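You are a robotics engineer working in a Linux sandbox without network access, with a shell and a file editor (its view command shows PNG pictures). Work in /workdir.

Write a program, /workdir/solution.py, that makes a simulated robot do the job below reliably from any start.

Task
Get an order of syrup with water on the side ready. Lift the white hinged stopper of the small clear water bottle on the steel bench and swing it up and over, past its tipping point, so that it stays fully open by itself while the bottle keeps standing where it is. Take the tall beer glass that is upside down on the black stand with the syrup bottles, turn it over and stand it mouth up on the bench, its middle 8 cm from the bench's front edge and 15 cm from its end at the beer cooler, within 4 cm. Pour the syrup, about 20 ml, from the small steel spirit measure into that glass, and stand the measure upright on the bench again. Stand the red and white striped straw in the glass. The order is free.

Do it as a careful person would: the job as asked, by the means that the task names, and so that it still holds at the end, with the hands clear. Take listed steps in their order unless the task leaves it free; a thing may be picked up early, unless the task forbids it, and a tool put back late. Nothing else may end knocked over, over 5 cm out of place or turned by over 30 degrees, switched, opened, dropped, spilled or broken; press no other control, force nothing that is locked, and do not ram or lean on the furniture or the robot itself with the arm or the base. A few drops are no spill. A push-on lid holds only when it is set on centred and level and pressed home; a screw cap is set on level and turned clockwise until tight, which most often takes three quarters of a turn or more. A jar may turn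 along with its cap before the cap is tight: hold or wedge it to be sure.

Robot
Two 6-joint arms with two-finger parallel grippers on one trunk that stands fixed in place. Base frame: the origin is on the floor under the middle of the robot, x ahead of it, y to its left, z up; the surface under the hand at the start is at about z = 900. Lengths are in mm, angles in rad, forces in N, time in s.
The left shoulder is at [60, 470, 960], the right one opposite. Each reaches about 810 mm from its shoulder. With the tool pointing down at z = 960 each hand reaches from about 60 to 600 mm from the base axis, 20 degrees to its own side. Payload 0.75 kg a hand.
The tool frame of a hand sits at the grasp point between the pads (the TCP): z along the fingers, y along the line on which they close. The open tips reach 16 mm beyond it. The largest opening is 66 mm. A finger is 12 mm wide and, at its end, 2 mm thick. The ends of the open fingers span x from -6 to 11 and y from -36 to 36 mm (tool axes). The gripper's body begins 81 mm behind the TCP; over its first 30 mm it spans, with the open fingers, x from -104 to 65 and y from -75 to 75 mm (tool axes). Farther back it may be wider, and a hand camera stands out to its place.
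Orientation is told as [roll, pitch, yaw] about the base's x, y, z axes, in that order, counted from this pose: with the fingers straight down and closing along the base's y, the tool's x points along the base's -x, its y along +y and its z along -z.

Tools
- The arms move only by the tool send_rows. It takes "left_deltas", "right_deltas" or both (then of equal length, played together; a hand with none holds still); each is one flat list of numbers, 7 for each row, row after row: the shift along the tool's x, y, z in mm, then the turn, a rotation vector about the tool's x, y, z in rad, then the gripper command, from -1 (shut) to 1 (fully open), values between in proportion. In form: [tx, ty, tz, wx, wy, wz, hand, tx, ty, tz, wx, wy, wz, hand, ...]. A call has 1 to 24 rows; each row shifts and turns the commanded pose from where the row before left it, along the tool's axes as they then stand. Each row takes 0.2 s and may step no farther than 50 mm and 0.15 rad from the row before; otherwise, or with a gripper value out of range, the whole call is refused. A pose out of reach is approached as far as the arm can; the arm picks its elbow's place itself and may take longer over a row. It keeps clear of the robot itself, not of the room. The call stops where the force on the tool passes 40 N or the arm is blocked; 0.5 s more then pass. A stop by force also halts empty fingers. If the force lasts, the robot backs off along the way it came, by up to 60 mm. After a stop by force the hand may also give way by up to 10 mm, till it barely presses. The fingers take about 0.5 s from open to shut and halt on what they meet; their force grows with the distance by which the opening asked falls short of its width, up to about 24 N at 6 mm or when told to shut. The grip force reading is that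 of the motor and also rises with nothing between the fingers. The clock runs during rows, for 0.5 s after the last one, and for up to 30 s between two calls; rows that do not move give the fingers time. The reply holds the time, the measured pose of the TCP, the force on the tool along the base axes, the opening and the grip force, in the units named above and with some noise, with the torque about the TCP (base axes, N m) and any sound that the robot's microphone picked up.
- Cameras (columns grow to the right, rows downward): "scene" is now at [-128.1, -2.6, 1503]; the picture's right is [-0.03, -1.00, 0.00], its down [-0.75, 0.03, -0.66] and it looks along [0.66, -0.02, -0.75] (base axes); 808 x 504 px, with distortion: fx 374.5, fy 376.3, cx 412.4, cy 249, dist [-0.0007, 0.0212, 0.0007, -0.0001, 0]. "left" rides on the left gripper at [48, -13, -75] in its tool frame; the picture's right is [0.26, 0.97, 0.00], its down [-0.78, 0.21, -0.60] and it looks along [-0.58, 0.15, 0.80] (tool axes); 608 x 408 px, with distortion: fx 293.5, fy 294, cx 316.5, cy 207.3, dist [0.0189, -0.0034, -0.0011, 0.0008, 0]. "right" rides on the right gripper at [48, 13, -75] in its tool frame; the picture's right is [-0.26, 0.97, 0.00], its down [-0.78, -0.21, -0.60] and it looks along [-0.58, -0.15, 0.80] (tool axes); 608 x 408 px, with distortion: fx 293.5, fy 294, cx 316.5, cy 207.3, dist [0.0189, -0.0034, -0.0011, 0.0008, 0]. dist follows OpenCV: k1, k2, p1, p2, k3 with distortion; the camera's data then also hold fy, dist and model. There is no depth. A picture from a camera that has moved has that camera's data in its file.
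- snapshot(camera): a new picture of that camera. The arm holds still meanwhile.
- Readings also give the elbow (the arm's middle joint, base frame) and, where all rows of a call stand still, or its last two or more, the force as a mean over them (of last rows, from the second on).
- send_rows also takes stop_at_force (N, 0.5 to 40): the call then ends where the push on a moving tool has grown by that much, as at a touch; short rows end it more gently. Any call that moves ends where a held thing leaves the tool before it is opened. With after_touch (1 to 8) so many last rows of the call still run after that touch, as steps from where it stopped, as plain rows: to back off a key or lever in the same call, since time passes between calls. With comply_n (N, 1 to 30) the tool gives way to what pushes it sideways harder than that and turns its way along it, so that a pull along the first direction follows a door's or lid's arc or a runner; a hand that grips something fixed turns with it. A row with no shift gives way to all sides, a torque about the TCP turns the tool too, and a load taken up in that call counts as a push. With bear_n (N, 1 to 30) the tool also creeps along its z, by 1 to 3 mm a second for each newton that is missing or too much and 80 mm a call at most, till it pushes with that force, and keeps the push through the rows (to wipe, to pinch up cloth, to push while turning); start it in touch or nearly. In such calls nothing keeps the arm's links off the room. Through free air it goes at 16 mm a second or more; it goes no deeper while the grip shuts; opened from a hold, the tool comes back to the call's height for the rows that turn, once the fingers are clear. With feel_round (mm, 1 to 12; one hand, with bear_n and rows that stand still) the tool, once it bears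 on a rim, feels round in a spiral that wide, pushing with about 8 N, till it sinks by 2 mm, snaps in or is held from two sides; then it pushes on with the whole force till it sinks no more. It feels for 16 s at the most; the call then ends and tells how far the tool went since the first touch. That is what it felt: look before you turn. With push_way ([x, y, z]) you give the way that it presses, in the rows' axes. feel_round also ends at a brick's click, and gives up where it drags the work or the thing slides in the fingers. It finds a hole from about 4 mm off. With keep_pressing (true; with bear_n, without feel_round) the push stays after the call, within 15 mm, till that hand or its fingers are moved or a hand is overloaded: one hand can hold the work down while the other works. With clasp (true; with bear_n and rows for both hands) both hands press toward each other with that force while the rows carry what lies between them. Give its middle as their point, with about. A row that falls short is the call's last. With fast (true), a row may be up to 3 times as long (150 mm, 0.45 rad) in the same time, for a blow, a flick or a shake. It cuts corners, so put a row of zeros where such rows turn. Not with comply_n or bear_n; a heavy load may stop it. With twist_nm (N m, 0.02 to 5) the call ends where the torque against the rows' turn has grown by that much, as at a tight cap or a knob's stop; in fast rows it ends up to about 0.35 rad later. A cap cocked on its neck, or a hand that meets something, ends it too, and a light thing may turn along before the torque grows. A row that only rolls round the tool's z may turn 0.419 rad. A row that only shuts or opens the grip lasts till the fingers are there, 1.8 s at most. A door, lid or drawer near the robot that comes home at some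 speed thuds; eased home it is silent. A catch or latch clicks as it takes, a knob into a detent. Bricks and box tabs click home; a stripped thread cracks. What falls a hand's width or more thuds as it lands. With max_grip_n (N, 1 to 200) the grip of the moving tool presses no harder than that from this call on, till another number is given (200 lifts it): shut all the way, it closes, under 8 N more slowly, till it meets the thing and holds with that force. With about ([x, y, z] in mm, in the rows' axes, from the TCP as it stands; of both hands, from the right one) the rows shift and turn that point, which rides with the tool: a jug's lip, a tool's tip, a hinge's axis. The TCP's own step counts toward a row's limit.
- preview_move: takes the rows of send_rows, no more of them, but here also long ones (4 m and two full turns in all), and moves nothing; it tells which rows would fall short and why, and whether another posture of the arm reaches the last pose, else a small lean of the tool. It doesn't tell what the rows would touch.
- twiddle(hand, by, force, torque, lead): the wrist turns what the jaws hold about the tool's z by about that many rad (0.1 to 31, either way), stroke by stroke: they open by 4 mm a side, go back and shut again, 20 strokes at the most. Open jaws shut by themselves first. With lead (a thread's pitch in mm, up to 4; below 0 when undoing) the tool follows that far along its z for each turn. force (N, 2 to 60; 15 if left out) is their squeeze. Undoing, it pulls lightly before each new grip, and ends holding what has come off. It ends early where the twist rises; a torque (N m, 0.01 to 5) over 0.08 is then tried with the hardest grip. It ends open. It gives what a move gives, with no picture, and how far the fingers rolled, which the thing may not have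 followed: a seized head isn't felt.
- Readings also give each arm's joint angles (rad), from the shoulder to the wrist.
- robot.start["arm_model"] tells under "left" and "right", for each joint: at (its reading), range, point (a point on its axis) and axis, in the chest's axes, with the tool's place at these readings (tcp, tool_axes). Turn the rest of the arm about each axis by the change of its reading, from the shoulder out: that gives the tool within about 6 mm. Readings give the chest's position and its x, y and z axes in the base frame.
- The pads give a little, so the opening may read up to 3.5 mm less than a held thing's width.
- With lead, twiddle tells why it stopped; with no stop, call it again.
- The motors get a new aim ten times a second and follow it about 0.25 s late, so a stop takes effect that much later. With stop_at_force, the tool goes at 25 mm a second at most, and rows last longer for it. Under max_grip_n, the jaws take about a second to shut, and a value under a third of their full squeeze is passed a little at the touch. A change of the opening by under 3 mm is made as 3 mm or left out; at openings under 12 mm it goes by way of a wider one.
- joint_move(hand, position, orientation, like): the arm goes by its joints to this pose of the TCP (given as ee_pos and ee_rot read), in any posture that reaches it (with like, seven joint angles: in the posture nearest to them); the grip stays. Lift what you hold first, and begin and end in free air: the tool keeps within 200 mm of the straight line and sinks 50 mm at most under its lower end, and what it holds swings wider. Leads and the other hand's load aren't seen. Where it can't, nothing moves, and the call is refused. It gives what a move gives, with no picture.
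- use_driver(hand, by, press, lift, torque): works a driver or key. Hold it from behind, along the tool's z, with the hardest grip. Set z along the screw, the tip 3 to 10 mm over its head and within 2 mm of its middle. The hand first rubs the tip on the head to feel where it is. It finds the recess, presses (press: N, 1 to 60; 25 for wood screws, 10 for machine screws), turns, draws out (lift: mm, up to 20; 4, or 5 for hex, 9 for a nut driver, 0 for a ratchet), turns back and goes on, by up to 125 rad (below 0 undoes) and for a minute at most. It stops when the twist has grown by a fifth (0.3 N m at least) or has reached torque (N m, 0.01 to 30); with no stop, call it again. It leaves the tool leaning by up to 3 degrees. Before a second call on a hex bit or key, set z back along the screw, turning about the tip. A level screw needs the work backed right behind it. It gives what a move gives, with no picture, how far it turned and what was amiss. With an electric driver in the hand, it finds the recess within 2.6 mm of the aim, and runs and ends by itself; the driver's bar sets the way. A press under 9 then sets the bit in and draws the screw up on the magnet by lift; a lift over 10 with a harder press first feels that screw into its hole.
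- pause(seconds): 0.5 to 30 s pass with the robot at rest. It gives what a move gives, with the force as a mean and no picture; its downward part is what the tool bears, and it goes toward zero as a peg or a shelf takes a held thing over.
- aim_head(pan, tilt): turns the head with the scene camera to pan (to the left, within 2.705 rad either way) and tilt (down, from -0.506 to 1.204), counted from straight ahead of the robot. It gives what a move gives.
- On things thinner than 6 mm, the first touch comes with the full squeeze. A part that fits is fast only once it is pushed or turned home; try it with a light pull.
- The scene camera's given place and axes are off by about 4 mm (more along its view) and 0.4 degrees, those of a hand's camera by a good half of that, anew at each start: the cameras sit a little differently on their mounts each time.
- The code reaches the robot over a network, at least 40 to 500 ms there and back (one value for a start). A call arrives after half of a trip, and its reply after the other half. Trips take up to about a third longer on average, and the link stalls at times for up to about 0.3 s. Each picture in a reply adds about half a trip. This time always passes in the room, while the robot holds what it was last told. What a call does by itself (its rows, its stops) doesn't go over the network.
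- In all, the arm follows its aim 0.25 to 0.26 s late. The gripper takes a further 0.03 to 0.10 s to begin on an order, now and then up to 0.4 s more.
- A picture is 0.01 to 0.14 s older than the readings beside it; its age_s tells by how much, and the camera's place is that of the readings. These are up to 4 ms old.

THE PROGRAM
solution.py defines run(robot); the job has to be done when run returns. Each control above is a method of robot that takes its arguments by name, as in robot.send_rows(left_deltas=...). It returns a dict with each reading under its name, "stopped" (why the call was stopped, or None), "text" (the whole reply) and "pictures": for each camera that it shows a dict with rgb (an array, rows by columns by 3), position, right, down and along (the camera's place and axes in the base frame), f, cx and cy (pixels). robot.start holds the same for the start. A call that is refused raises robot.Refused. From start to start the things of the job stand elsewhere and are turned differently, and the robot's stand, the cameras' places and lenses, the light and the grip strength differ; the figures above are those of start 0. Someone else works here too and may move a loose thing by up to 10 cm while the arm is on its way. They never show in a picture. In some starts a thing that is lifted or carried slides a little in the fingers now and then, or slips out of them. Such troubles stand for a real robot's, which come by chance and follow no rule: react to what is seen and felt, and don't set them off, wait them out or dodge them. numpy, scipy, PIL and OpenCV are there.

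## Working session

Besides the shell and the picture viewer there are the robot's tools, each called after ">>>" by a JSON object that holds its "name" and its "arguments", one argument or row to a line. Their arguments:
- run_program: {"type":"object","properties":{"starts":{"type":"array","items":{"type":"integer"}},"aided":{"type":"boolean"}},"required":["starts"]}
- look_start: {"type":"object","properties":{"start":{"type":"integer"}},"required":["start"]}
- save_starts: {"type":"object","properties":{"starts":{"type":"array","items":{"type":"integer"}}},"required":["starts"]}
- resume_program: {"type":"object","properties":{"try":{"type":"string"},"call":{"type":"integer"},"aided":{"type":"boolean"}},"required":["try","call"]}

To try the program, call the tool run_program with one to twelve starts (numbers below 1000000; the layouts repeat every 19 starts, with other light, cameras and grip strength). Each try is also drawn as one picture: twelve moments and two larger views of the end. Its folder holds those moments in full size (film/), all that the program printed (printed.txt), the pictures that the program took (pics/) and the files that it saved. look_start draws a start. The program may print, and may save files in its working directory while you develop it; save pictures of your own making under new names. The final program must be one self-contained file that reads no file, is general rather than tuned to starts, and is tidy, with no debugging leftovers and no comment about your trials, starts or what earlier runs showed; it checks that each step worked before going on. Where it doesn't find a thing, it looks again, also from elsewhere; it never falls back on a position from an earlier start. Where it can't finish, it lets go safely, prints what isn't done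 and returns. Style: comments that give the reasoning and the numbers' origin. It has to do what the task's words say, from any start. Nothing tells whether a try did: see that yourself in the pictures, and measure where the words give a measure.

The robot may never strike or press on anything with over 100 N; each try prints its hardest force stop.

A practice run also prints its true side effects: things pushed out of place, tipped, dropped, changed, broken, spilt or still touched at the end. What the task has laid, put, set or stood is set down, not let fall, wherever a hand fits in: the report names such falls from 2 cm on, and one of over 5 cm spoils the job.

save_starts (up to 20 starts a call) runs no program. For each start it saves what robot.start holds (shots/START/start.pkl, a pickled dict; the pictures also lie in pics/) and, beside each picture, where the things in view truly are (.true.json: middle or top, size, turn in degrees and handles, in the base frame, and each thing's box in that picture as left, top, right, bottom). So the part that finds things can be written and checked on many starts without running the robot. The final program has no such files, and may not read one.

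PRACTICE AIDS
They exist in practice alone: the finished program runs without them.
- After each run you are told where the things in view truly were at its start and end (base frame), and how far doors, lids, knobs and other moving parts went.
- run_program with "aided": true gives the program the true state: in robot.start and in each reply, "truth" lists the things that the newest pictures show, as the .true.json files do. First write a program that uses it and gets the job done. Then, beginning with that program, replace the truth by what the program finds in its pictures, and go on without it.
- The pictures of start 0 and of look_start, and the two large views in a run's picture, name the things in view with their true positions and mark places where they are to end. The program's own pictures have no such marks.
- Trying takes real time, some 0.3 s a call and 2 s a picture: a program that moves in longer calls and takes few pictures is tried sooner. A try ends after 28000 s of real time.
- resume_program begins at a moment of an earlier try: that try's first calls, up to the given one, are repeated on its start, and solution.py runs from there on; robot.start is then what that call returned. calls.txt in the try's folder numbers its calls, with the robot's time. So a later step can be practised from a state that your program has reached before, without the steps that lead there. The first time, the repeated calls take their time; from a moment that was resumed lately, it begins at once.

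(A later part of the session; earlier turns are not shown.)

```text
truly, at the start (base frame, mm): swing stopper middle [448.0, -20.0, 1143.0], turned to 0.0 degrees (shut 0.0, open 125.0); tall beer glass middle [538.0, 451.0, 979.0], turned 75.0 degrees; steel work bench top [620.0, -460.0, 900.0], turned -90.0 degrees; spirit measure middle [429.0, 73.0, 944.0], turned -54.0 degrees; paper straw middle [335.0, -141.0, 903.0], turned -7.0 degrees; black steel stand middle [733.0, 620.0, 450.0], turned -90.0 degrees; water flow lever middle [435.0, 563.0, 1274.0], turned to 80.0 degrees (shut 0.0, open 90.0); faceted tumbler middle [396.0, 601.0, 1021.0], turned -80.0 degrees; chilled water tap handle middle [403.0, 598.0, 1339.0], turned to 0.0 degrees (shut 0.0, open 48.0); paper towel middle [419.0, 638.0, 971.0], its own corners [[346.0, 775.0, 973.0], [346.0, 519.0, 947.0], [492.0, 512.0, 950.0], [492.0, 775.0, 974.0]], 96% lying open; drip tray grid middle [419.0, 651.0, 970.0], turned -90.0 degrees; beer tap handle middle [403.0, 683.0, 1345.0], turned to 0.0 degrees (shut 0.0, open 48.0); syrup bottle cap middle [616.0, 431.0, 1206.0], turned -48.0 degrees; peach syrup bottle middle [616.0, 431.0, 1058.0], turned -48.0 degrees; bar spoon middle [535.0, -360.0, 904.0], turned -90.0 degrees; syrup bottle cap middle [701.0, 432.0, 1206.0], turned -28.0 degrees
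truly, at the end (base frame, mm): swing stopper middle [424.0, -20.0, 1088.0], turned to 125.0 degrees (shut 0.0, open 125.0); tall beer glass middle [336.0, 135.0, 979.0], turned -4.0 degrees; spirit measure middle [447.0, 202.0, 944.0], turned -45.0 degrees; paper straw middle [326.0, 133.0, 1010.0], turned 24.0 degrees; black steel stand middle [733.0, 620.0, 450.0], turned -90.0 degrees; small water bottle middle [450.0, -22.0, 1023.0], turned -93.0 degrees; syrup bottle cap middle [616.0, 431.0, 1206.0], turned -48.0 degrees; card reader cancel key middle [555.0, 206.0, 925.0], slid to -0.0 (shut 0.0, open 2.0); card reader zero key middle [557.0, 190.0, 925.0], slid to -0.0 (shut 0.0, open 2.0); card reader seven key middle [571.0, 208.0, 928.0], slid to -0.0 (shut 0.0, open 2.0); card reader enter key middle [559.0, 173.0, 925.0], slid to -0.0 (shut 0.0, open 2.0); card reader eight key middle [573.0, 192.0, 928.0], slid to -0.0 (shut 0.0, open 2.0); chilled water tap handle middle [403.0, 598.0, 1339.0], turned to 0.0 degrees (shut 0.0, open 48.0); card reader four key middle [587.0, 211.0, 931.0], slid to -0.0 (shut 0.0, open 2.0); peach syrup bottle middle [616.0, 431.0, 1058.0], turned -48.0 degrees; card reader nine key middle [576.0, 176.0, 928.0], slid to -0.0 (shut 0.0, open 2.0)
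truly, parts that move: swing stopper turns from 0 (shut) to 125 (open) degrees: 0 at the start, 0 to 125 on the way, 125 at the end; water flow lever turns from 0 (shut) to 90 (open) degrees: 80 at the start, 80 to 80 on the way, 80 at the end; chilled water tap handle turns from 0 (shut) to 48 (open) degrees: 0 at the start, 0 to 0 on the way, 0 at the end; beer tap handle turns from 0 (shut) to 48 (open) degrees: 0 at the start, 0 to 0 on the way, 0 at the end; card reader cancel key slides from 0 (shut) to 2 (open) mm: -0 at the start, -0 to -0 on the way, -0 at the end; card reader zero key slides from 0 (shut) to 2 (open) mm: -0 at the start, -0 to -0 on the way, -0 at the end; card reader enter key slides from 0 (shut) to 2 (open) mm: -0 at the start, -0 to -0 on the way, -0 at the end; card reader seven key slides from 0 (shut) to 2 (open) mm: -0 at the start, -0 to -0 on the way, -0 at the end
The order is ready.

start 265: the program ran to its end; ended at 420 s after 188 calls; force stops 0; side effects: none; picture: runs/051_start265/film.png
truly, at the start (base frame, mm): swing stopper middle [548.0, -20.0, 1143.0], turned to 0.0 degrees (shut 0.0, open 125.0); tall beer glass middle [638.0, 451.0, 979.0], turned 75.0 degrees; steel work bench top [720.0, -460.0, 900.0], turned -90.0 degrees; spirit measure middle [592.0, 154.0, 944.0], turned -38.0 degrees; paper straw middle [420.0, -104.0, 903.0], turned 174.0 degrees; black steel stand middle [834.0, 620.0, 450.0], turned -90.0 degrees; faceted tumbler middle [496.0, 601.0, 1021.0], turned -80.0 degrees; water flow lever middle [535.0, 563.0, 1274.0], turned to 80.0 degrees (shut 0.0, open 90.0); chilled water tap handle middle [503.0, 598.0, 1339.0], turned to 0.0 degrees (shut 0.0, open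 48.0); beer flow lever middle [535.0, 648.0, 1274.0], turned to 80.0 degrees (shut 0.0, open 90.0); paper towel middle [519.0, 638.0, 971.0], its own corners [[446.0, 775.0, 973.0], [446.0, 519.0, 947.0], [592.0, 512.0, 950.0], [592.0, 775.0, 974.0]], 96% lying open; drip tray grid middle [519.0, 651.0, 970.0], turned -90.0 degrees; syrup bottle cap middle [716.0, 431.0, 1206.0], turned -48.0 degrees; bar spoon middle [635.0, -360.0, 904.0], turned -90.0 degrees; peach syrup bottle middle [716.0, 431.0, 1058.0], turned -48.0 degrees; braided beer hose middle [502.0, 512.0, 768.0]
truly, at the end (base frame, mm): swing stopper middle [527.0, -17.0, 1088.0], turned to 125.0 degrees (shut 0.0, open 125.0); tall beer glass middle [441.0, 136.0, 979.0], turned 4.0 degrees; spirit measure middle [547.0, 202.0, 944.0], turned -48.0 degrees; paper straw middle [436.0, 127.0, 1010.0], turned -104.0 degrees; black steel stand middle [834.0, 620.0, 450.0], turned -90.0 degrees; small water bottle middle [553.0, -19.0, 1023.0], turned -93.0 degrees; syrup bottle cap middle [716.0, 431.0, 1206.0], turned -48.0 degrees; card reader cancel key middle [655.0, 206.0, 925.0], slid to -0.0 (shut 0.0, open 2.0); card reader zero key middle [657.0, 190.0, 925.0], slid to -0.0 (shut 0.0, open 2.0); card reader seven key middle [671.0, 208.0, 928.0], slid to -0.0 (shut 0.0, open 2.0); card reader enter key middle [659.0, 173.0, 925.0], slid to -0.0 (shut 0.0, open 2.0); card reader eight key middle [673.0, 192.0, 928.0], slid to -0.0 (shut 0.0, open 2.0); chilled water tap handle middle [503.0, 598.0, 1339.0], turned to 0.0 degrees (shut 0.0, open 48.0); card reader four key middle [687.0, 211.0, 931.0], slid to -0.0 (shut 0.0, open 2.0); peach syrup bottle middle [716.0, 431.0, 1058.0], turned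 -48.0 degrees; card reader nine key middle [676.0, 176.0, 928.0], slid to -0.0 (shut 0.0, open 2.0)
truly, parts that move: swing stopper turns from 0 (shut) to 125 (open) degrees: 0 at the start, 0 to 125 on the way, 125 at the end; water flow lever turns from 0 (shut) to 90 (open) degrees: 80 at the start, 80 to 80 on the way, 80 at the end; chilled water tap handle turns from 0 (shut) to 48 (open) degrees: 0 at the start, 0 to 0 on the way, 0 at the end; beer flow lever turns from 0 (shut) to 90 (open) degrees: 80 at the start, 80 to 80 on the way, 80 at the end; beer tap handle turns from 0 (shut) to 48 (open) degrees: 0 at the start, 0 to 0 on the way, 0 at the end; card reader cancel key slides from 0 (shut) to 2 (open) mm: -0 at the start, -0 to -0 on the way, -0 at the end; card reader seven key slides from 0 (shut) to 2 (open) mm: -0 at the start, -0 to -0 on the way, -0 at the end; card reader four key slides from 0 (shut) to 2 (open) mm: -0 at the start, -0 to -0 on the way, -0 at the end
The order is ready.

start 266: the program ran to its end; ended at 795 s after 310 calls; force stops 0; side effects: none; picture: runs/051_start266/film.png
truly, at the start (base frame, mm): swing stopper middle [448.0, -70.0, 1143.0], turned to 0.0 degrees (shut 0.0, open 125.0); tall beer glass middle [538.0, 401.0, 979.0], turned 75.0 degrees; steel work bench top [620.0, -510.0, 900.0], turned -90.0 degrees; spirit measure middle [501.0, 23.0, 944.0], turned -48.0 degrees; paper straw middle [313.0, -32.0, 903.0], turned -31.0 degrees; black steel stand middle [733.0, 570.0, 450.0], turned -90.0 degrees; water flow lever middle [435.0, 513.0, 1274.0], turned to 80.0 degrees (shut 0.0, open 90.0); faceted tumbler middle [396.0, 551.0, 1021.0], turned -80.0 degrees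; chilled water tap handle middle [403.0, 548.0, 1339.0], turned to 0.0 degrees (shut 0.0, open 48.0); paper towel middle [419.0, 588.0, 971.0], its own corners [[346.0, 725.0, 973.0], [346.0, 469.0, 947.0], [492.0, 462.0, 950.0], [492.0, 725.0, 974.0]], 96% lying open; drip tray grid middle [419.0, 601.0, 970.0], turned -90.0 degrees; beer tap handle middle [403.0, 633.0, 1345.0], turned to 0.0 degrees (shut 0.0, open 48.0); syrup bottle cap middle [616.0, 381.0, 1206.0], turned -48.0 degrees; bar spoon middle [535.0, -410.0, 904.0], turned -90.0 degrees; peach syrup bottle middle [616.0, 381.0, 1058.0], turned -48.0 degrees; braided beer hose middle [402.0, 462.0, 768.0]
truly, at the end (base frame, mm): swing stopper middle [427.0, -68.0, 1088.0], turned to 125.0 degrees (shut 0.0, open 125.0); tall beer glass middle [417.0, 59.0, 928.0], turned -75.0 degrees; steel work bench top [620.0, -510.0, 900.0], turned -90.0 degrees; spirit measure middle [444.0, 153.0, 944.0], turned -39.0 degrees; paper straw middle [313.0, -32.0, 903.0], turned -31.0 degrees; black steel stand middle [733.0, 570.0, 450.0], turned -90.0 degrees; small water bottle middle [453.0, -68.0, 1023.0], turned -92.0 degrees; syrup bottle cap middle [616.0, 381.0, 1206.0], turned -48.0 degrees; card reader cancel key middle [555.0, 156.0, 925.0], slid to -0.0 (shut 0.0, open 2.0); card reader zero key middle [557.0, 140.0, 925.0], slid to -0.0 (shut 0.0, open 2.0); card reader seven key middle [571.0, 158.0, 928.0], slid to -0.0 (shut 0.0, open 2.0); card reader enter key middle [559.0, 123.0, 925.0], slid to -0.0 (shut 0.0, open 2.0); card reader eight key middle [573.0, 142.0, 928.0], slid to -0.0 (shut 0.0, open 2.0); chilled water tap handle middle [403.0, 548.0, 1339.0], turned to 0.0 degrees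 (shut 0.0, open 48.0); card reader four key middle [587.0, 161.0, 931.0], slid to -0.0 (shut 0.0, open 2.0); peach syrup bottle middle [616.0, 381.0, 1058.0], turned -48.0 degrees
truly, parts that move: swing stopper turns from 0 (shut) to 125 (open) degrees: 0 at the start, 0 to 125 on the way, 125 at the end; water flow lever turns from 0 (shut) to 90 (open) degrees: 80 at the start, 80 to 80 on the way, 80 at the end; chilled water tap handle turns from 0 (shut) to 48 (open) degrees: 0 at the start, 0 to 0 on the way, 0 at the end; beer tap handle turns from 0 (shut) to 48 (open) degrees: 0 at the start, 0 to 0 on the way, 0 at the end; card reader cancel key slides from 0 (shut) to 2 (open) mm: -0 at the start, -0 to -0 on the way, -0 at the end; card reader zero key slides from 0 (shut) to 2 (open) mm: -0 at the start, -0 to -0 on the way, -0 at the end; card reader enter key slides from 0 (shut) to 2 (open) mm: -0 at the start, -0 to -0 on the way, -0 at the end; top drawer slides from 0 (shut) to 475 (open) mm: 0 at the start, 0 to 0 on the way, 0 at the end
Breaking off stand_glass: the glass doesn't show on the stand.
Breaking off stand_glass: the glass doesn't show on the stand.
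Breaking off stand_glass: the glass doesn't show on the stand.
Breaking off stand_glass: the glass doesn't show on the stand.
Not done: the glass stands mouth up in its place; the syrup is in the glass; the straw stands in the glass.

start 267: the program ran to its end; ended at 424 s after 190 calls; force stops 0; side effects: none; picture: runs/051_start267/film.png
truly, at the start (base frame, mm): swing stopper middle [448.0, -20.0, 1143.0], turned to 0.0 degrees (shut 0.0, open 125.0); tall beer glass middle [538.0, 451.0, 979.0], turned 75.0 degrees; steel work bench top [620.0, -460.0, 900.0], turned -90.0 degrees; spirit measure middle [461.0, 195.0, 944.0], turned 128.0 degrees; paper straw middle [378.0, -102.0, 903.0], turned 169.0 degrees; black steel stand middle [733.0, 620.0, 450.0], turned -90.0 degrees; water flow lever middle [435.0, 563.0, 1274.0], turned to 80.0 degrees (shut 0.0, open 90.0); faceted tumbler middle [396.0, 601.0, 1021.0], turned -80.0 degrees; paper towel middle [419.0, 638.0, 971.0], its own corners [[346.0, 775.0, 973.0], [346.0, 519.0, 947.0], [492.0, 512.0, 950.0], [492.0, 775.0, 974.0]], 96% lying open; drip tray grid middle [419.0, 651.0, 970.0], turned -90.0 degrees; syrup bottle cap middle [616.0, 431.0, 1206.0], turned -48.0 degrees; peach syrup bottle middle [616.0, 431.0, 1058.0], turned -48.0 degrees; bar spoon middle [535.0, -360.0, 904.0], turned -90.0 degrees; syrup bottle cap middle [701.0, 432.0, 1206.0], turned -28.0 degrees; braided beer hose middle [402.0, 512.0, 768.0]; tongs middle [625.0, -436.0, 915.0], turned -90.0 degrees
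truly, at the end (base frame, mm): swing stopper middle [423.0, -21.0, 1088.0], turned to 125.0 degrees (shut 0.0, open 125.0); tall beer glass middle [336.0, 138.0, 979.0], turned -5.0 degrees; spirit measure middle [461.0, 193.0, 944.0], turned 129.0 degrees; paper straw middle [326.0, 132.0, 1010.0], turned -152.0 degrees; black steel stand middle [733.0, 620.0, 450.0], turned -90.0 degrees; small water bottle middle [450.0, -21.0, 1023.0], turned -91.0 degrees; syrup bottle cap middle [616.0, 431.0, 1206.0], turned -48.0 degrees; card reader cancel key middle [555.0, 206.0, 925.0], slid to -0.0 (shut 0.0, open 2.0); card reader zero key middle [557.0, 190.0, 925.0], slid to -0.0 (shut 0.0, open 2.0); card reader seven key middle [571.0, 208.0, 928.0], slid to -0.0 (shut 0.0, open 2.0); card reader enter key middle [559.0, 173.0, 925.0], slid to -0.0 (shut 0.0, open 2.0); chilled water tap handle middle [403.0, 598.0, 1339.0], turned to 0.0 degrees (shut 0.0, open 48.0); card reader eight key middle [573.0, 192.0, 928.0], slid to -0.0 (shut 0.0, open 2.0); peach syrup bottle middle [616.0, 431.0, 1058.0], turned -48.0 degrees; card reader four key middle [587.0, 211.0, 931.0], slid to -0.0 (shut 0.0, open 2.0); faceted tumbler middle [396.0, 601.0, 1021.0], turned -80.0 degrees
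truly, parts that move: swing stopper turns from 0 (shut) to 125 (open) degrees: 0 at the start, 0 to 125 on the way, 125 at the end; water flow lever turns from 0 (shut) to 90 (open) degrees: 80 at the start, 80 to 80 on the way, 80 at the end; chilled water tap handle turns from 0 (shut) to 48 (open) degrees: 0 at the start, 0 to 0 on the way, 0 at the end; beer tap handle turns from 0 (shut) to 48 (open) degrees: 0 at the start, 0 to 0 on the way, 0 at the end; card reader zero key slides from 0 (shut) to 2 (open) mm: -0 at the start, -0 to -0 on the way, -0 at the end; top drawer slides from 0 (shut) to 475 (open) mm: 0 at the start, 0 to 0 on the way, 0 at the end; card reader enter key slides from 0 (shut) to 2 (open) mm: -0 at the start, -0 to -0 on the way, -0 at the end; card reader seven key slides from 0 (shut) to 2 (open) mm: -0 at the start, -0 to -0 on the way, -0 at the end
The order is ready.

start 268: the program ran to its end; ended at 487 s after 190 calls; force stops 0; side effects: none; picture: runs/051_start268/film.png
truly, at the start (base frame, mm): swing stopper middle [448.0, 30.0, 1143.0], turned to 0.0 degrees (shut 0.0, open 125.0); tall beer glass middle [538.0, 501.0, 979.0], turned 75.0 degrees; steel work bench top [620.0, -410.0, 900.0], turned -90.0 degrees; spirit measure middle [441.0, 231.0, 944.0], turned 62.0 degrees; paper straw middle [279.0, -98.0, 903.0], turned 102.0 degrees; black steel stand middle [733.0, 670.0, 450.0], turned -90.0 degrees; faceted tumbler middle [396.0, 651.0, 1021.0], turned -80.0 degrees; chilled water tap handle middle [403.0, 648.0, 1339.0], turned to 0.0 degrees (shut 0.0, open 48.0); paper towel middle [419.0, 688.0, 971.0], its own corners [[346.0, 825.0, 973.0], [346.0, 569.0, 947.0],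 [492.0, 562.0, 950.0], [492.0, 825.0, 974.0]], 96% lying open; syrup bottle cap middle [616.0, 481.0, 1206.0], turned -48.0 degrees; drip tray grid middle [419.0, 701.0, 970.0], turned -90.0 degrees; beer tap handle middle [403.0, 733.0, 1345.0], turned to 0.0 degrees (shut 0.0, open 48.0); peach syrup bottle middle [616.0, 481.0, 1058.0], turned -48.0 degrees; bar spoon middle [535.0, -310.0, 904.0], turned -90.0 degrees; syrup bottle cap middle [701.0, 482.0, 1206.0], turned -28.0 degrees; card reader cancel key middle [555.0, 256.0, 925.0], slid to -0.0 (shut 0.0, open 2.0)
truly, at the end (base frame, mm): swing stopper middle [423.0, 29.0, 1088.0], turned to 125.0 degrees (shut 0.0, open 125.0); tall beer glass middle [341.0, 187.0, 979.0], turned -4.0 degrees; spirit measure middle [442.0, 231.0, 944.0], turned 63.0 degrees; paper straw middle [335.0, 179.0, 1010.0], turned -136.0 degrees; black steel stand middle [733.0, 670.0, 450.0], turned -90.0 degrees; small water bottle middle [450.0, 29.0, 1023.0], turned -91.0 degrees; syrup bottle cap middle [616.0, 481.0, 1206.0], turned -48.0 degrees; card reader cancel key middle [555.0, 256.0, 925.0], slid to -0.0 (shut 0.0, open 2.0); card reader zero key middle [557.0, 240.0, 925.0], slid to -0.0 (shut 0.0, open 2.0); card reader seven key middle [571.0, 258.0, 928.0], slid to -0.0 (shut 0.0, open 2.0); card reader enter key middle [559.0, 223.0, 925.0], slid to -0.0 (shut 0.0, open 2.0); card reader eight key middle [573.0, 242.0, 928.0], slid to -0.0 (shut 0.0, open 2.0); chilled water tap handle middle [403.0, 648.0, 1339.0], turned to 0.0 degrees (shut 0.0, open 48.0); card reader four key middle [587.0, 261.0, 931.0], slid to -0.0 (shut 0.0, open 2.0); peach syrup bottle middle [616.0, 481.0, 1058.0], turned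 -48.0 degrees; card reader nine key middle [576.0, 226.0, 928.0], slid to -0.0 (shut 0.0, open 2.0)
truly, parts that move: swing stopper turns from 0 (shut) to 125 (open) degrees: 0 at the start, 0 to 125 on the way, 125 at the end; chilled water tap handle turns from 0 (shut) to 48 (open) degrees: 0 at the start, 0 to 0 on the way, 0 at the end; beer tap handle turns from 0 (shut) to 48 (open) degrees: 0 at the start, 0 to 0 on the way, 0 at the end; card reader cancel key slides from 0 (shut) to 2 (open) mm: -0 at the start, -0 to -0 on the way, -0 at the end; card reader seven key slides from 0 (shut) to 2 (open) mm: -0 at the start, -0 to -0 on the way, -0 at the end; card reader zero key slides from 0 (shut) to 2 (open) mm: -0 at the start, -0 to -0 on the way, -0 at the end; card reader enter key slides from 0 (shut) to 2 (open) mm: -0 at the start, -0 to -0 on the way, -0 at the end; card reader eight key slides from 0 (shut) to 2 (open) mm: -0 at the start, -0 to -0 on the way, -0 at the end
The order is ready.

start 269: the program ran to its end; ended at 443 s after 184 calls; force stops 0; side effects: none; picture: runs/051_start269/film.png
truly, at the start (base frame, mm): swing stopper middle [498.0, 30.0, 1143.0], turned to 0.0 degrees (shut 0.0, open 125.0); tall beer glass middle [588.0, 501.0, 979.0], turned 75.0 degrees; steel work bench top [670.0, -410.0, 900.0], turned -90.0 degrees; spirit measure middle [535.0, 261.0, 944.0], turned -91.0 degrees; paper straw middle [431.0, -44.0, 903.0], turned -7.0 degrees; black steel stand middle [784.0, 670.0, 450.0], turned -90.0 degrees; water flow lever middle [485.0, 613.0, 1274.0], turned to 80.0 degrees (shut 0.0, open 90.0); faceted tumbler middle [446.0, 651.0, 1021.0], turned -80.0 degrees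; chilled water tap handle middle [453.0, 648.0, 1339.0], turned to 0.0 degrees (shut 0.0, open 48.0); paper towel middle [469.0, 688.0, 971.0], its own corners [[396.0, 825.0, 973.0], [396.0, 569.0, 947.0], [542.0, 562.0, 950.0], [542.0, 825.0, 974.0]], 96% lying open; drip tray grid middle [469.0, 701.0, 970.0], turned -90.0 degrees; beer tap handle middle [453.0, 733.0, 1345.0], turned to 0.0 degrees (shut 0.0, open 48.0); syrup bottle cap middle [666.0, 481.0, 1206.0], turned -48.0 degrees; peach syrup bottle middle [666.0, 481.0, 1058.0], turned -48.0 degrees; bar spoon middle [585.0, -310.0, 904.0], turned -90.0 degrees; braided beer hose middle [452.0, 562.0, 768.0]
truly, at the end (base frame, mm): swing stopper middle [473.0, 31.0, 1088.0], turned to 125.0 degrees (shut 0.0, open 125.0); tall beer glass middle [389.0, 186.0, 979.0], turned 0.0 degrees; steel work bench top [670.0, -410.0, 900.0], turned -90.0 degrees; spirit measure middle [536.0, 258.0, 944.0], turned -81.0 degrees; paper straw middle [383.0, 177.0, 1010.0], turned 48.0 degrees; black steel stand middle [784.0, 670.0, 450.0], turned -90.0 degrees; small water bottle middle [500.0, 30.0, 1023.0], turned -91.0 degrees; syrup bottle cap middle [666.0, 481.0, 1206.0], turned -48.0 degrees; card reader cancel key middle [605.0, 256.0, 925.0], slid to -0.0 (shut 0.0, open 2.0); card reader zero key middle [607.0, 240.0, 925.0], slid to -0.0 (shut 0.0, open 2.0); card reader seven key middle [621.0, 258.0, 928.0], slid to -0.0 (shut 0.0, open 2.0); chilled water tap handle middle [453.0, 648.0, 1339.0], turned to 0.0 degrees (shut 0.0, open 48.0); card reader enter key middle [609.0, 223.0, 925.0], slid to -0.0 (shut 0.0, open 2.0); card reader eight key middle [623.0, 242.0, 928.0], slid to -0.0 (shut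 0.0, open 2.0); peach syrup bottle middle [666.0, 481.0, 1058.0], turned -48.0 degrees; card reader four key middle [637.0, 261.0, 931.0], slid to -0.0 (shut 0.0, open 2.0)
truly, parts that move: swing stopper turns from 0 (shut) to 125 (open) degrees: 0 at the start, 0 to 125 on the way, 125 at the end; water flow lever turns from 0 (shut) to 90 (open) degrees: 80 at the start, 80 to 80 on the way, 80 at the end; chilled water tap handle turns from 0 (shut) to 48 (open) degrees: 0 at the start, 0 to 0 on the way, 0 at the end; beer tap handle turns from 0 (shut) to 48 (open) degrees: 0 at the start, 0 to 0 on the way, 0 at the end; card reader cancel key slides from 0 (shut) to 2 (open) mm: -0 at the start, -0 to -0 on the way, -0 at the end; card reader seven key slides from 0 (shut) to 2 (open) mm: -0 at the start, -0 to -0 on the way, -0 at the end; card reader zero key slides from 0 (shut) to 2 (open) mm: -0 at the start, -0 to -0 on the way, -0 at the end; card reader enter key slides from 0 (shut) to 2 (open) mm: -0 at the start, -0 to -0 on the way, -0 at the end
The order is ready.
```

```bash
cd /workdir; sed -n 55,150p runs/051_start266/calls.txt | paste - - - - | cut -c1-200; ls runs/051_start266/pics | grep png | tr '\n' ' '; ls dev
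```

```text
55 146.6 s send_rows	56 148.1 s send_rows	57 150.6 s send_rows	58 152.5 s send_rows
59 158.2 s send_rows	60 160.1 s send_rows	61 163.4 s send_rows	62 169.2 s send_rows
63 171.2 s send_rows	64 173.5 s send_rows	65 176.4 s send_rows	66 178.5 s send_rows
67 184.2 s send_rows	68 185.3 s send_rows	69 189.8 s send_rows	70 190.2 s snapshot
71 190.8 s snapshot	72 191.3 s snapshot	73 198.7 s send_rows	74 199.0 s snapshot
75 199.6 s snapshot	76 201.4 s send_rows	77 202.9 s send_rows	78 204.2 s send_rows
79 205.5 s send_rows	80 207.9 s send_rows	81 209.8 s send_rows	82 215.6 s send_rows
83 217.7 s send_rows	84 219.8 s send_rows	85 222.7 s send_rows	86 224.8 s send_rows
87 229.4 s send_rows	88 229.8 s snapshot	89 230.3 s snapshot	90 230.9 s snapshot
91 237.7 s send_rows	92 243.2 s send_rows	93 244.6 s send_rows	94 245.0 s snapshot
95 247.6 s send_rows	96 249.1 s send_rows	97 250.4 s send_rows	98 251.9 s send_rows
99 253.2 s send_rows	100 253.6 s snapshot	101 257.4 s send_rows	102 259.9 s send_rows
103 262.0 s send_rows	104 263.9 s send_rows	105 264.3 s snapshot	106 272.8 s send_rows
107 273.2 s snapshot	108 276.4 s send_rows	109 277.9 s send_rows	110 279.2 s send_rows
111 280.5 s send_rows	112 281.8 s send_rows	113 283.5 s send_rows	114 285.0 s send_rows
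115 286.7 s send_rows	116 288.0 s send_rows	117 288.4 s snapshot	118 292.6 s send_rows
119 295.3 s send_rows	120 296.9 s send_rows	121 301.1 s send_rows	122 302.7 s send_rows
123 303.1 s snapshot	124 305.7 s send_rows	125 308.8 s send_rows	126 310.3 s send_rows
127 311.6 s send_rows	128 313.7 s send_rows	129 314.1 s snapshot	130 317.8 s send_rows
131 320.2 s send_rows	132 322.3 s send_rows	133 324.2 s send_rows	134 326.9 s send_rows
135 331.4 s send_rows	136 337.3 s send_rows	137 340.4 s send_rows	138 340.8 s snapshot
139 348.1 s send_rows	140 348.5 s snapshot	141 352.8 s send_rows	142 355.8 s send_rows
143 356.2 s snapshot	144 360.5 s send_rows	145 360.8 s snapshot	146 364.7 s send_rows
147 366.0 s send_rows	148 367.3 s send_rows	149 368.6 s send_rows	150 370.3 s send_rows
000_left.png 000_right.png 000_scene.png 002_scene.png 006_left.png 009_left.png 012_left.png 014_left.png 018_left.png 022_left.png 028_right.png 032_right.png 035_right.png 038_right.png 042_right.png 048_scene.png 049_left.png 050_right.png 059_scene.png 060_right.png 063_scene.png 064_right.png 092_scene.png 093_left.png 094_right.png 096_scene.png 097_right.png 112_scene.png 113_left.png 114_right.png 119_left.png 125_left.png 131_left.png 134_left.png 145_left.png 151_left.png 158_left.png 169_left.png 171_left.png 174_left.png 177_left.png 185_left.png 189_left.png 203_left.png 207_left.png 218_left.png 224_scene.png 225_left.png 226_right.png 228_left.png 231_right.png 236_left.png 242_left.png 244_left.png 246_left.png 253_scene.png 254_left.png 255_right.png 257_left.png 260_right.png 265_left.png 270_left.png 272_left.png 275_left.png 282_scene.png 283_left.png 284_right.png 286_left.png 289_right.png 294_left.png 299_left.png 301_left.png 303_left.png 311_scene.png 312_left.png 313_right.png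 315_left.png 318_right.png 322_left.png 328_left.png 330_left.png 332_left.png 339_scene.png 340_left.png 341_right.png 343_left.png 346_right.png 350_left.png an1.py
an10.py
an11.py
an12.py
an13.py
an14.py
an15.py
an16.py
an2.py
an3.py
an4.py
an5.py
an6.py
an7.py
an8.py
an9.py
build.py
cache.py
cal_010.pkl
cal_all.py
cand.py
cand.sh
cands.pkl
dbg.txt
design.py
design2.py
e2.py
e3.py
e4.py
ed.py
ends.py
final_a.py
final_b.py
final_c.py
final_d.py
final_e.py
final_f.py
final_g.py
final_h.py
fl
fl.py
fl_042_start230.pkl
fl_042_start231.pkl
fl_data.py
g1.py
g10.py
g11.py
g12.py
g13.py
g2.py
g3.py
g4.py
g5.py
g6.py
g7.py
g8.py
g9.py
geo.py
h1.py
h10.py
h11.py
h12.py
h13.py
h14.py
h15.py
h16.py
h17.py
h18.py
h2.py
h3.py
h4.py
h5.py
h6.py
h7.py
h8.py
h9.py
ih_data.py
ih_run.py
ih_show.py
j_straw_draw_rejected.py
k1.py
k2.py
k3.py
k4.py
k5.py
k6.py
kin.py
kin0.py
ks.sh
lg.py
lint.py
logger.py
mem.py
mk.py
mont.py
mot0.py
mounts
mounts.py
o1.py
o2.py
off.py
ov.py
parts
parts_017
parts_024
parts_025
parts_c
parts_g
probe.py
reg0.py
replay.py
replay174.py
rp.py
s1.py
s2.py
s3.py
s4.py
s5.py
same.py
sm.py
st_239.py
st_ev.py
st_mc.py
st_mc10.py
st_mc11.py
st_mc12.py
st_mc13.py
st_mc2.py
st_mc3.py
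st_mc4.py
st_mc5.py
st_mc6.py
st_mc7.py
st_mc8.py
st_mc9.py
st_rep.py
st_sh.py
t.py
t1.py
t2.py
t215.py
t231.py
t3.py
t4.py
t_cal.py
t_cal2.py
t_draw.py
t_grips.py
t_rec.py
tidy1.py
va.py
vb.py
vol.py
vp.py
```

View /workdir/runs/051_start266/film.png

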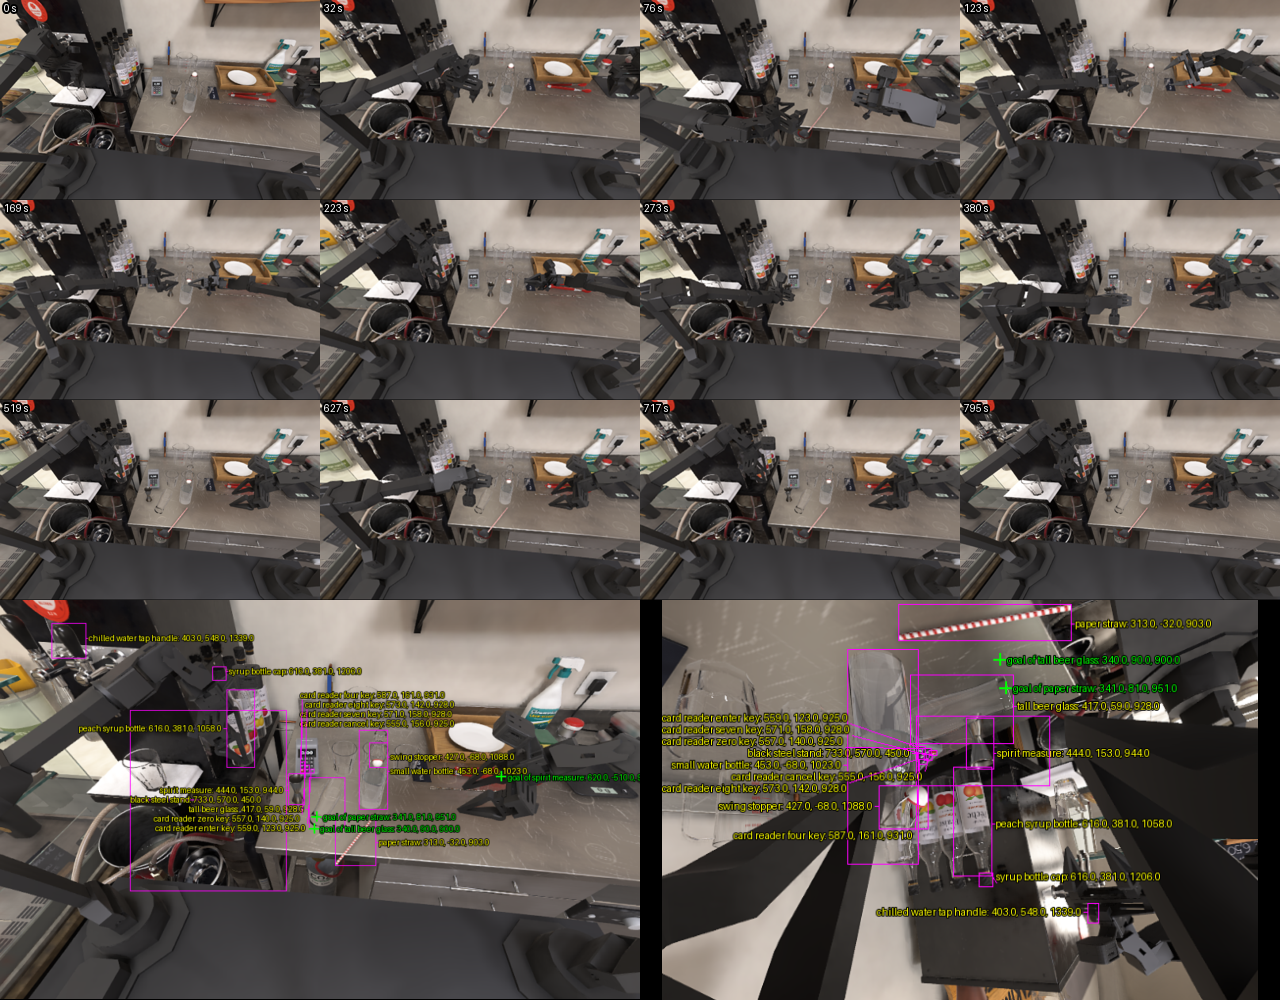

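```bash
cd /workdir/dev; cat mont.py; sed -n 150,200p ../runs/051_start266/calls.txt | paste - - - - | cut -c1-200; python3 - <<'E'
import cv2, numpy as np
r='/workdir/runs/051_start266/pics/'
n=['169','171','174','177','185','189','203','207','218']
im=[cv2.putText(cv2.imread(r+k+'_left.png'),k,(5,25),0,0.9,(0,255,255),2) for k in n]
cv2.imwrite('/workdir/pics/a.png',np.vstack([np.hstack(im[i:i+3]) for i in (0,3,6)]))
E
```

```text
import sys,glob,os
from PIL import Image, ImageDraw
import numpy as np
def mont(files,out,cols=3,w=608,gamma=0.7):
    ims=[]
    for f in files:
        im=Image.open(f).convert('RGB'); im=im.resize((w,int(im.size[1]*w/im.size[0])),Image.LANCZOS)
        im=Image.fromarray((255*(np.array(im)/255.)**gamma).astype(np.uint8)); ImageDraw.Draw(im).text((4,4),os.path.basename(f),fill=(255,255,0)); ims.append(im)
    h=max(i.size[1] for i in ims); W=Image.new('RGB',(cols*w,h*((len(ims)+cols-1)//cols)))
    for n,im in enumerate(ims): W.paste(im,((n%cols)*w,(n//cols)*h))
    W.save(out)
if __name__=='__main__':
    run,pat=sys.argv[1:3]; cols=int(sys.argv[3]) if len(sys.argv)>3 else 3; w=int(sys.argv[4]) if len(sys.argv)>4 else 608
    fs=[]
    for p in pat.split(','): fs+=sorted(glob.glob(f'/workdir/runs/{run}*/pics/{p}.png'))
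    print([os.path.basename(f) for f in fs]); mont(fs,'/workdir/pics/a.png',cols,w)
150 370.3 s send_rows	151 372.0 s send_rows	152 373.4 s send_rows	153 373.8 s snapshot
154 378.2 s send_rows	155 379.9 s send_rows	156 380.3 s snapshot	157 384.3 s send_rows
158 385.6 s send_rows	159 386.9 s send_rows	160 388.3 s send_rows	161 389.6 s send_rows
162 390.8 s send_rows	163 392.9 s send_rows	164 394.4 s send_rows	165 395.9 s send_rows
166 397.4 s send_rows	167 398.9 s send_rows	168 400.4 s send_rows	169 400.8 s snapshot
170 405.6 s send_rows	171 407.8 s send_rows	172 409.6 s send_rows	173 410.0 s snapshot
174 414.2 s send_rows	175 415.5 s send_rows	176 416.9 s send_rows	177 418.6 s send_rows
178 420.1 s send_rows	179 421.6 s send_rows	180 422.9 s send_rows	181 424.2 s send_rows
182 425.7 s send_rows	183 426.1 s snapshot	184 430.6 s send_rows	185 433.3 s send_rows
186 437.1 s send_rows	187 440.2 s send_rows	188 442.4 s send_rows	189 442.8 s snapshot
190 443.4 s snapshot	191 444.0 s snapshot	192 449.7 s send_rows	193 450.1 s snapshot
194 456.6 s send_rows	195 459.6 s send_rows	196 460.0 s snapshot	197 468.0 s send_rows
198 473.8 s send_rows	199 475.3 s send_rows	200 475.7 s snapshot	
```

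View /workdir/pics/a.png

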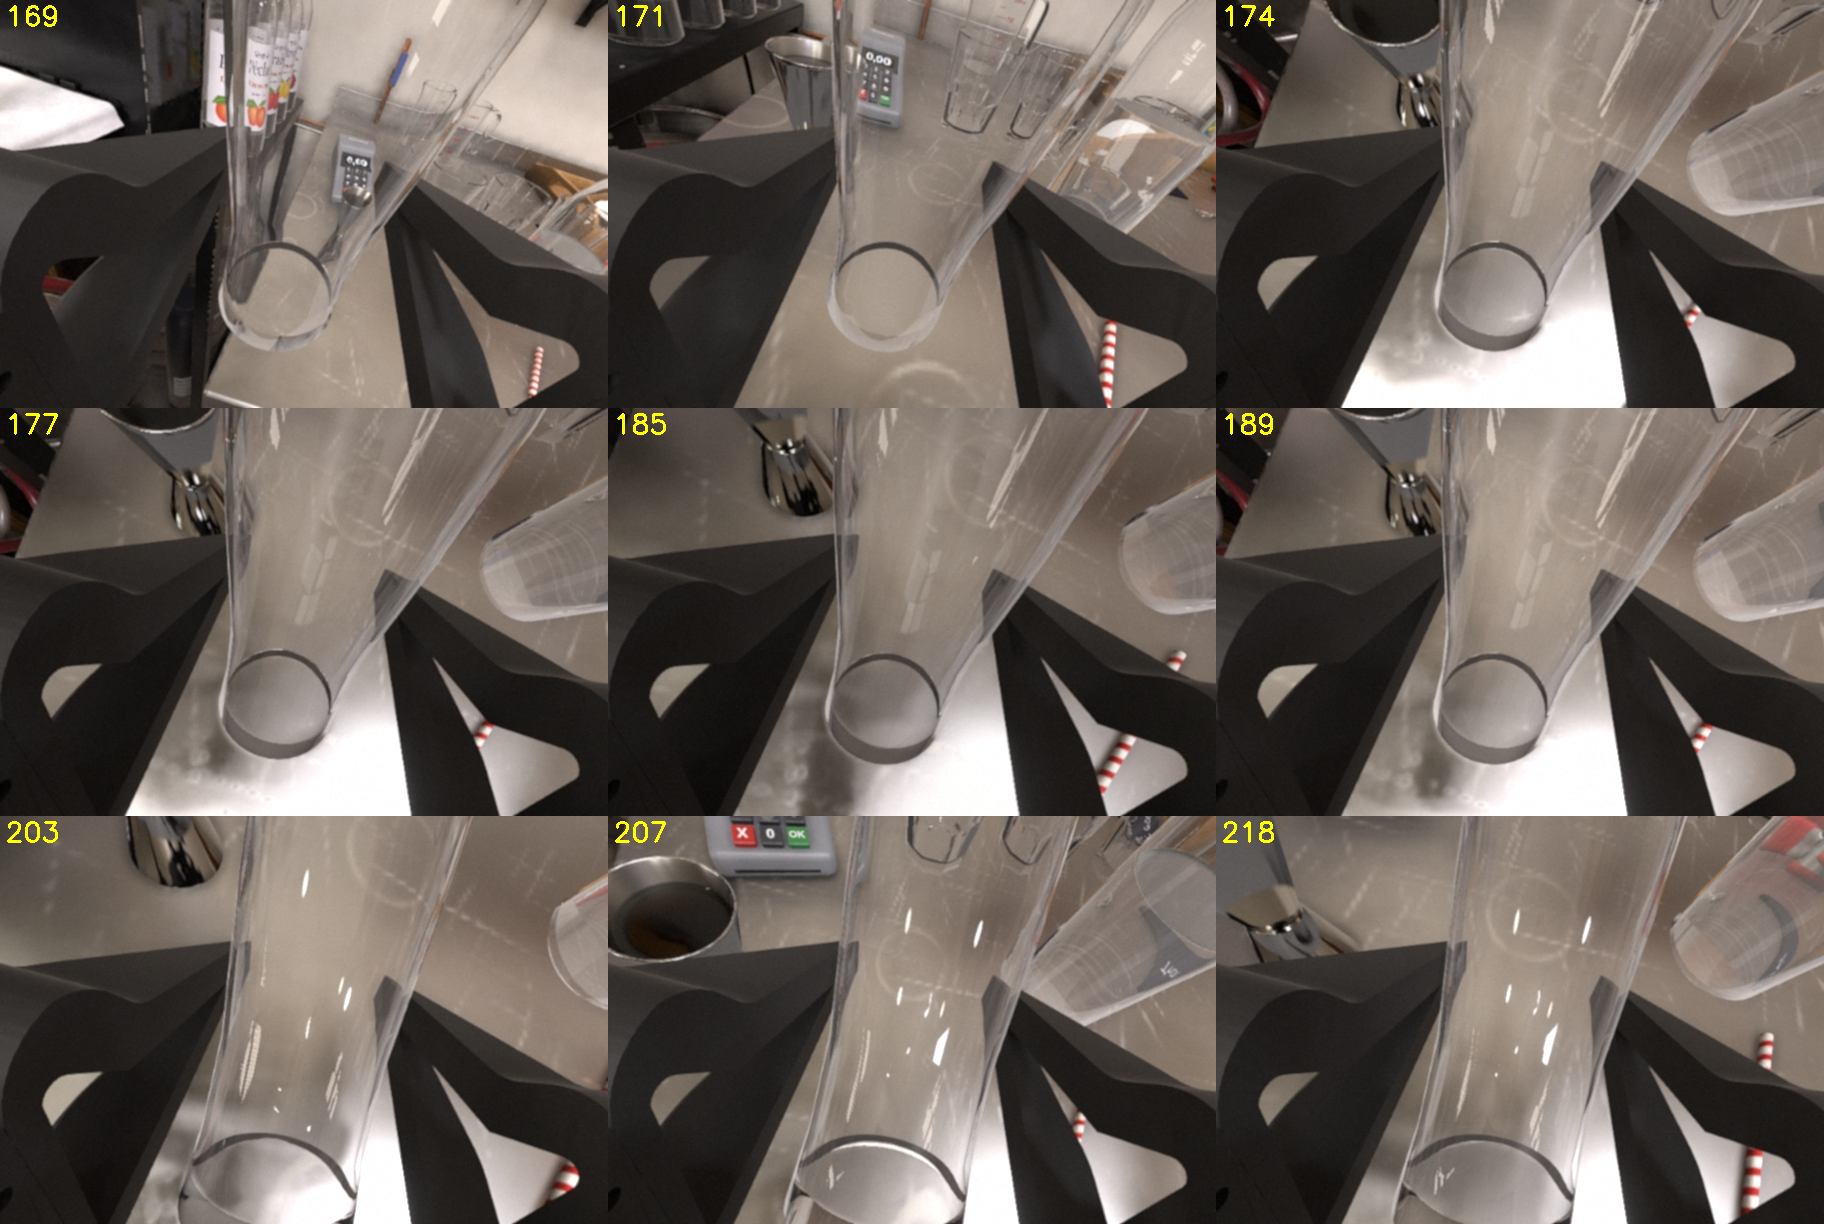

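```bash
cd /workdir/dev; cat ih_data.py; echo ------; cat ih_run.py; echo ------; cat ih_show.py; echo -----; cat replay.py; ls -la *.pkl; ls parts; cat ../runs/051_start266/pics/171_left.json; nproc; free -m
```

```text
# collects the left camera's in-hand pictures of the recorded tries, in tool axes
import glob,pickle,sys,os,json
src='\n'.join(l for f in sorted(glob.glob('/workdir/dev/parts/*.py')) for l in open(f).read().split('\n') if not l.endswith('#D'))
exec(compile(src,'solution','exec'))
from PIL import Image
from geo import start
np.set_printoptions(precision=1,suppress=True,linewidth=200)
class R: start=start(0)
A=Arm(R,'left')
def tool_view(png,gap):
    p=json.load(open(png[:-4]+'.json')); p['rgb']=np.array(Image.open(png).convert('RGB'))
    v=View('left',p); v.place,v.axes,mp,ma=pickle.load(open('/workdir/dev/mounts/'+png.split('/')[-3],'rb'))
    v.tool=v.told_axes@ma.T; v.tcp=v.told_place-v.tool@mp
    for side in(-1,1): v.hide(finger_points(gap,side))
    return v
def nominal(th,kind):
    tool={'m':aim(0,33),'g':aim(0,4,180)}[kind]; p,t=th.grasp(np.zeros(3),UP,tool)
    return t.T@(-p),t.T@UP
KIND={'m':(MEASURE,23),'g':(GLASS,47)}
if __name__=='__main__':
    out={}
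    for d in sys.argv[2:]:
        rows=[]
        for png in sorted(glob.glob(d+'/pics/*_left.png'))[8:]:
            r=[]
            for k,(th,gap) in KIND.items():
                v=tool_view(png,gap); f,a=nominal(th,k)
                g=np.array([(x,0,z) for x in np.arange(-9,9,1.2) for z in range(-6,7,2)])
                r.append(max(th.scores([v],f+g+th.grip*(a-n),n,2.0,close=True).max() for an in(-9,-6,-3,0,3,6,9) for n in[turn(np.radians(an)*EY)@a]))
            rows.append((os.path.basename(png)[:3],*r,np.degrees(np.arcsin(-v.tool[2,2])),v.tcp[2]))
        out[d]=rows
    pickle.dump(out,open(sys.argv[1],'wb'))
------
from ih_data import *
cv2.setNumThreads(1)
def segments(d):
    P=[(int(os.path.basename(f)[:3]),os.path.basename(f)[4],f) for f in sorted(glob.glob(d+'/pics/*.png'))[3:]]
    cuts=[i for i in range(len(P)-2) if [p[1] for p in P[i:i+3]]==['s','l','r'] and P[i+2][0]==P[i][0]+2]
    for a,b in zip(cuts,cuts[1:]):
        seg=P[a+3:b]; c=''.join(p[1] for p in seg); L=[p[2] for p in seg if p[1]=='l']
        if set(c)=={'l'} and len(c)>=5:
            pitch=[np.degrees(np.arcsin(-tool_view(f,47).tool[2,2])) for f in L]
            k=[i for i,p in enumerate(pitch) if -14<p<0 and i>0 and abs(pitch[i-1]-35)<9]
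            if k and L[k[0]+1:]: yield 'g',L[k[0]+1:]
        elif c.startswith('lllsrl'): yield 'm',L[2:]
if __name__=='__main__':
  out={}
  for d in sys.argv[2:]:
    for k,L in segments(d):
        th,gap=KIND[k]; f0,a0=f,a=nominal(th,k); rows=[]
        for png in L:
            v=tool_view(png,gap); f,a=th.in_hand(v,f,a,np.eye(3)); f=f*[1,0,1]
            rows.append((png,f,a,(f+th.grip*a-f0-th.grip*a0),np.degrees(np.arctan2(cross(a0,a)[1],a0@a))))
        out[d,k,L[0]]=rows
        print(d[-12:-9],d[-3:],k,' '.join('%.0f,%.0f,%.0f°'%(r[3][0],r[3][2],r[4]) for r in rows),flush=True)
  pickle.dump(out,open(sys.argv[1],'wb'))
------
from ih_data import *
D={**pickle.load(open('/tmp/ih_a.pkl','rb')),**pickle.load(open('/tmp/ih_b.pkl','rb'))}
rows=[]
for a in sys.argv[1:]:
    (d,k,_),R=[(key,r) for key,r in D.items() if key[0].endswith(a[:3]) and key[1]==a[3]][0]
    idx=np.unique(np.linspace(0,len(R)-1,7).round().astype(int)); ims=[]
    for i in idx:
        png,f,ax,s,an=R[i]; th,gap=KIND[k]; v=tool_view(png,gap); im=cv2.imread(png)
        P,T,S=th.outline(f[None],ax,v.place,6.0,True)
        for u in v.pixels(P[0][S[0]]): cv2.circle(im,(int(u[0]),int(u[1])),1,(0,255,0),-1)
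        im=cv2.resize(im[:,170:490],(250,319)); cv2.putText(im,'%s %s %.0f,%.0f,%.0f'%(a,png[-12:-9],s[0],s[2],an),(2,312),0,.55,(0,255,255),2); ims.append(im)
    rows.append(np.pad(np.hstack(ims),((0,0),(0,250*(7-len(ims))),(0,0))))
cv2.imwrite('/workdir/pics/a.png',np.vstack(rows))
-----
import sys, glob, importlib.util, numpy as np, os
from geo import start, truth, loadpic
np.set_printoptions(precision=1, suppress=True, linewidth=200)
def load(path='/workdir/solution.py'):
    spec=importlib.util.spec_from_file_location('sol',path); S=importlib.util.module_from_spec(spec); spec.loader.exec_module(S); return S
class R:
    def snapshot(self,camera): return {'pictures':{camera:self.next}}
class Replay:
    def __init__(s,S,run):
        s.S=S; s.n=int(run.split('start')[1]); s.r=R(); s.r.start=start(s.n); s.job=S.Job(s.r)
        s.files=sorted(glob.glob(f'/workdir/runs/{run}/pics/*.png'))[3:]
    def take(s,f):
        S,job,r=s.S,s.job,s.r
        name=f.split('_')[-1][:-4]; r.next=loadpic(f)
        if name!='scene':
            arm=job.arms[name]; v=S.View(name,r.next); tool=v.told_axes@arm.mount_axes.T
            ps=[j for j in arm.ideal.postures(v.told_place-tool@arm.mount_place,tool) if j[4]>0]
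            if ps: arm.reading=ps[0]
        return job.eyes.take(name)
    def calibrate(s,skip=()):
        S,job=s.S,s.job
        s.views=[s.take(s.files[0])]
        job.corner=S.find_corner(s.views[0])
        job.eyes.calibration=s.cal=cal=S.Calibration(job.arms,s.views[0],job.corner)
        k=1
        while 'scene' not in s.files[k]:
            v=s.take(s.files[k]); s.views.append(v); v.file=s.files[k]
            if k not in skip: cal.add(v)
            k+=1
        s.k=k; job.corner=S.find_corner(s.views[0])
    def resid(s):
        S,cal=s.S,s.cal; place,axes=cal.camera(cal.scene,cal.values); out=[]
        for view,rays,sr,w in cal.matches:
            m=cal._misses(*cal.camera(view,cal.values),rays,S.at_height(place,sr@axes.T,S.TOP),w)
            out.append((s.views.index(view),len(rays),round(float(np.median(np.linalg.norm(m,axis=1))),2)))
        return out
if __name__=='__main__':
    S=load()
    for run,skip,pic in (('028_start174',(),'092_left.png'),('028_start174',(3,),'092_left.png')):
        p=Replay(S,run); p.calibrate(skip); print(run,skip,p.job.corner,p.resid())
        for sd in ('left','right'):
            o=p.cal.share(sd,p.cal.values); print(sd,np.degrees(o[:6]),o[6:9],np.degrees(o[9:11]),o[11:15]*100,o[15:18],np.degrees(o[18:]))
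        v=p.take(f'/workdir/runs/{run}/pics/{pic}'); foot,score=S.GLASS.find([v],p.job.stand_places(),-S.UP); print(foot-p.job.corner,score)
-rw-r--r-- 1 agent agent 2717098 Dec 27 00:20 cal_010.pkl
-rw-r--r-- 1 agent agent 3927861 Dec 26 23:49 cands.pkl
-rw-r--r-- 1 agent agent     563 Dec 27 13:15 fl_042_start230.pkl
-rw-r--r-- 1 agent agent     563 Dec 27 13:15 fl_042_start231.pkl
a_base.py
b_arm.py
c_calib.py
d_find.py
d_round.py
d_stopper.py
d_straw.py
e_room.py
e_room_eyes.py
f_job.py
g_stopper.py
h_glass.py
i_syrup.py
j_straw.py
k_run.py
{"position": [274.7, 114.7, 1042.5], "right": [0.1038, -0.9535, 0.2829], "down": [-0.6552, -0.2795, -0.7018], "along": [0.7483, -0.1125, -0.6538], "f": 293.5, "cx": 316.5, "cy": 207.3, "fy": 294.0, "dist": [0.0189, -0.0034, -0.0011, 0.0008, 0], "model": "radial", "age_s": 0.018}2
               total        used        free      shared  buff/cache   available
Mem:            3984         407        3527          13         296        3577
Swap:              0           0           0
```

>>> {"name": "save_starts", "arguments": {
  "starts": [266]
}}

```text
shots/266: start.pkl, pics/000_scene.true.json, pics/000_right.true.json, pics/000_left.true.json
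```

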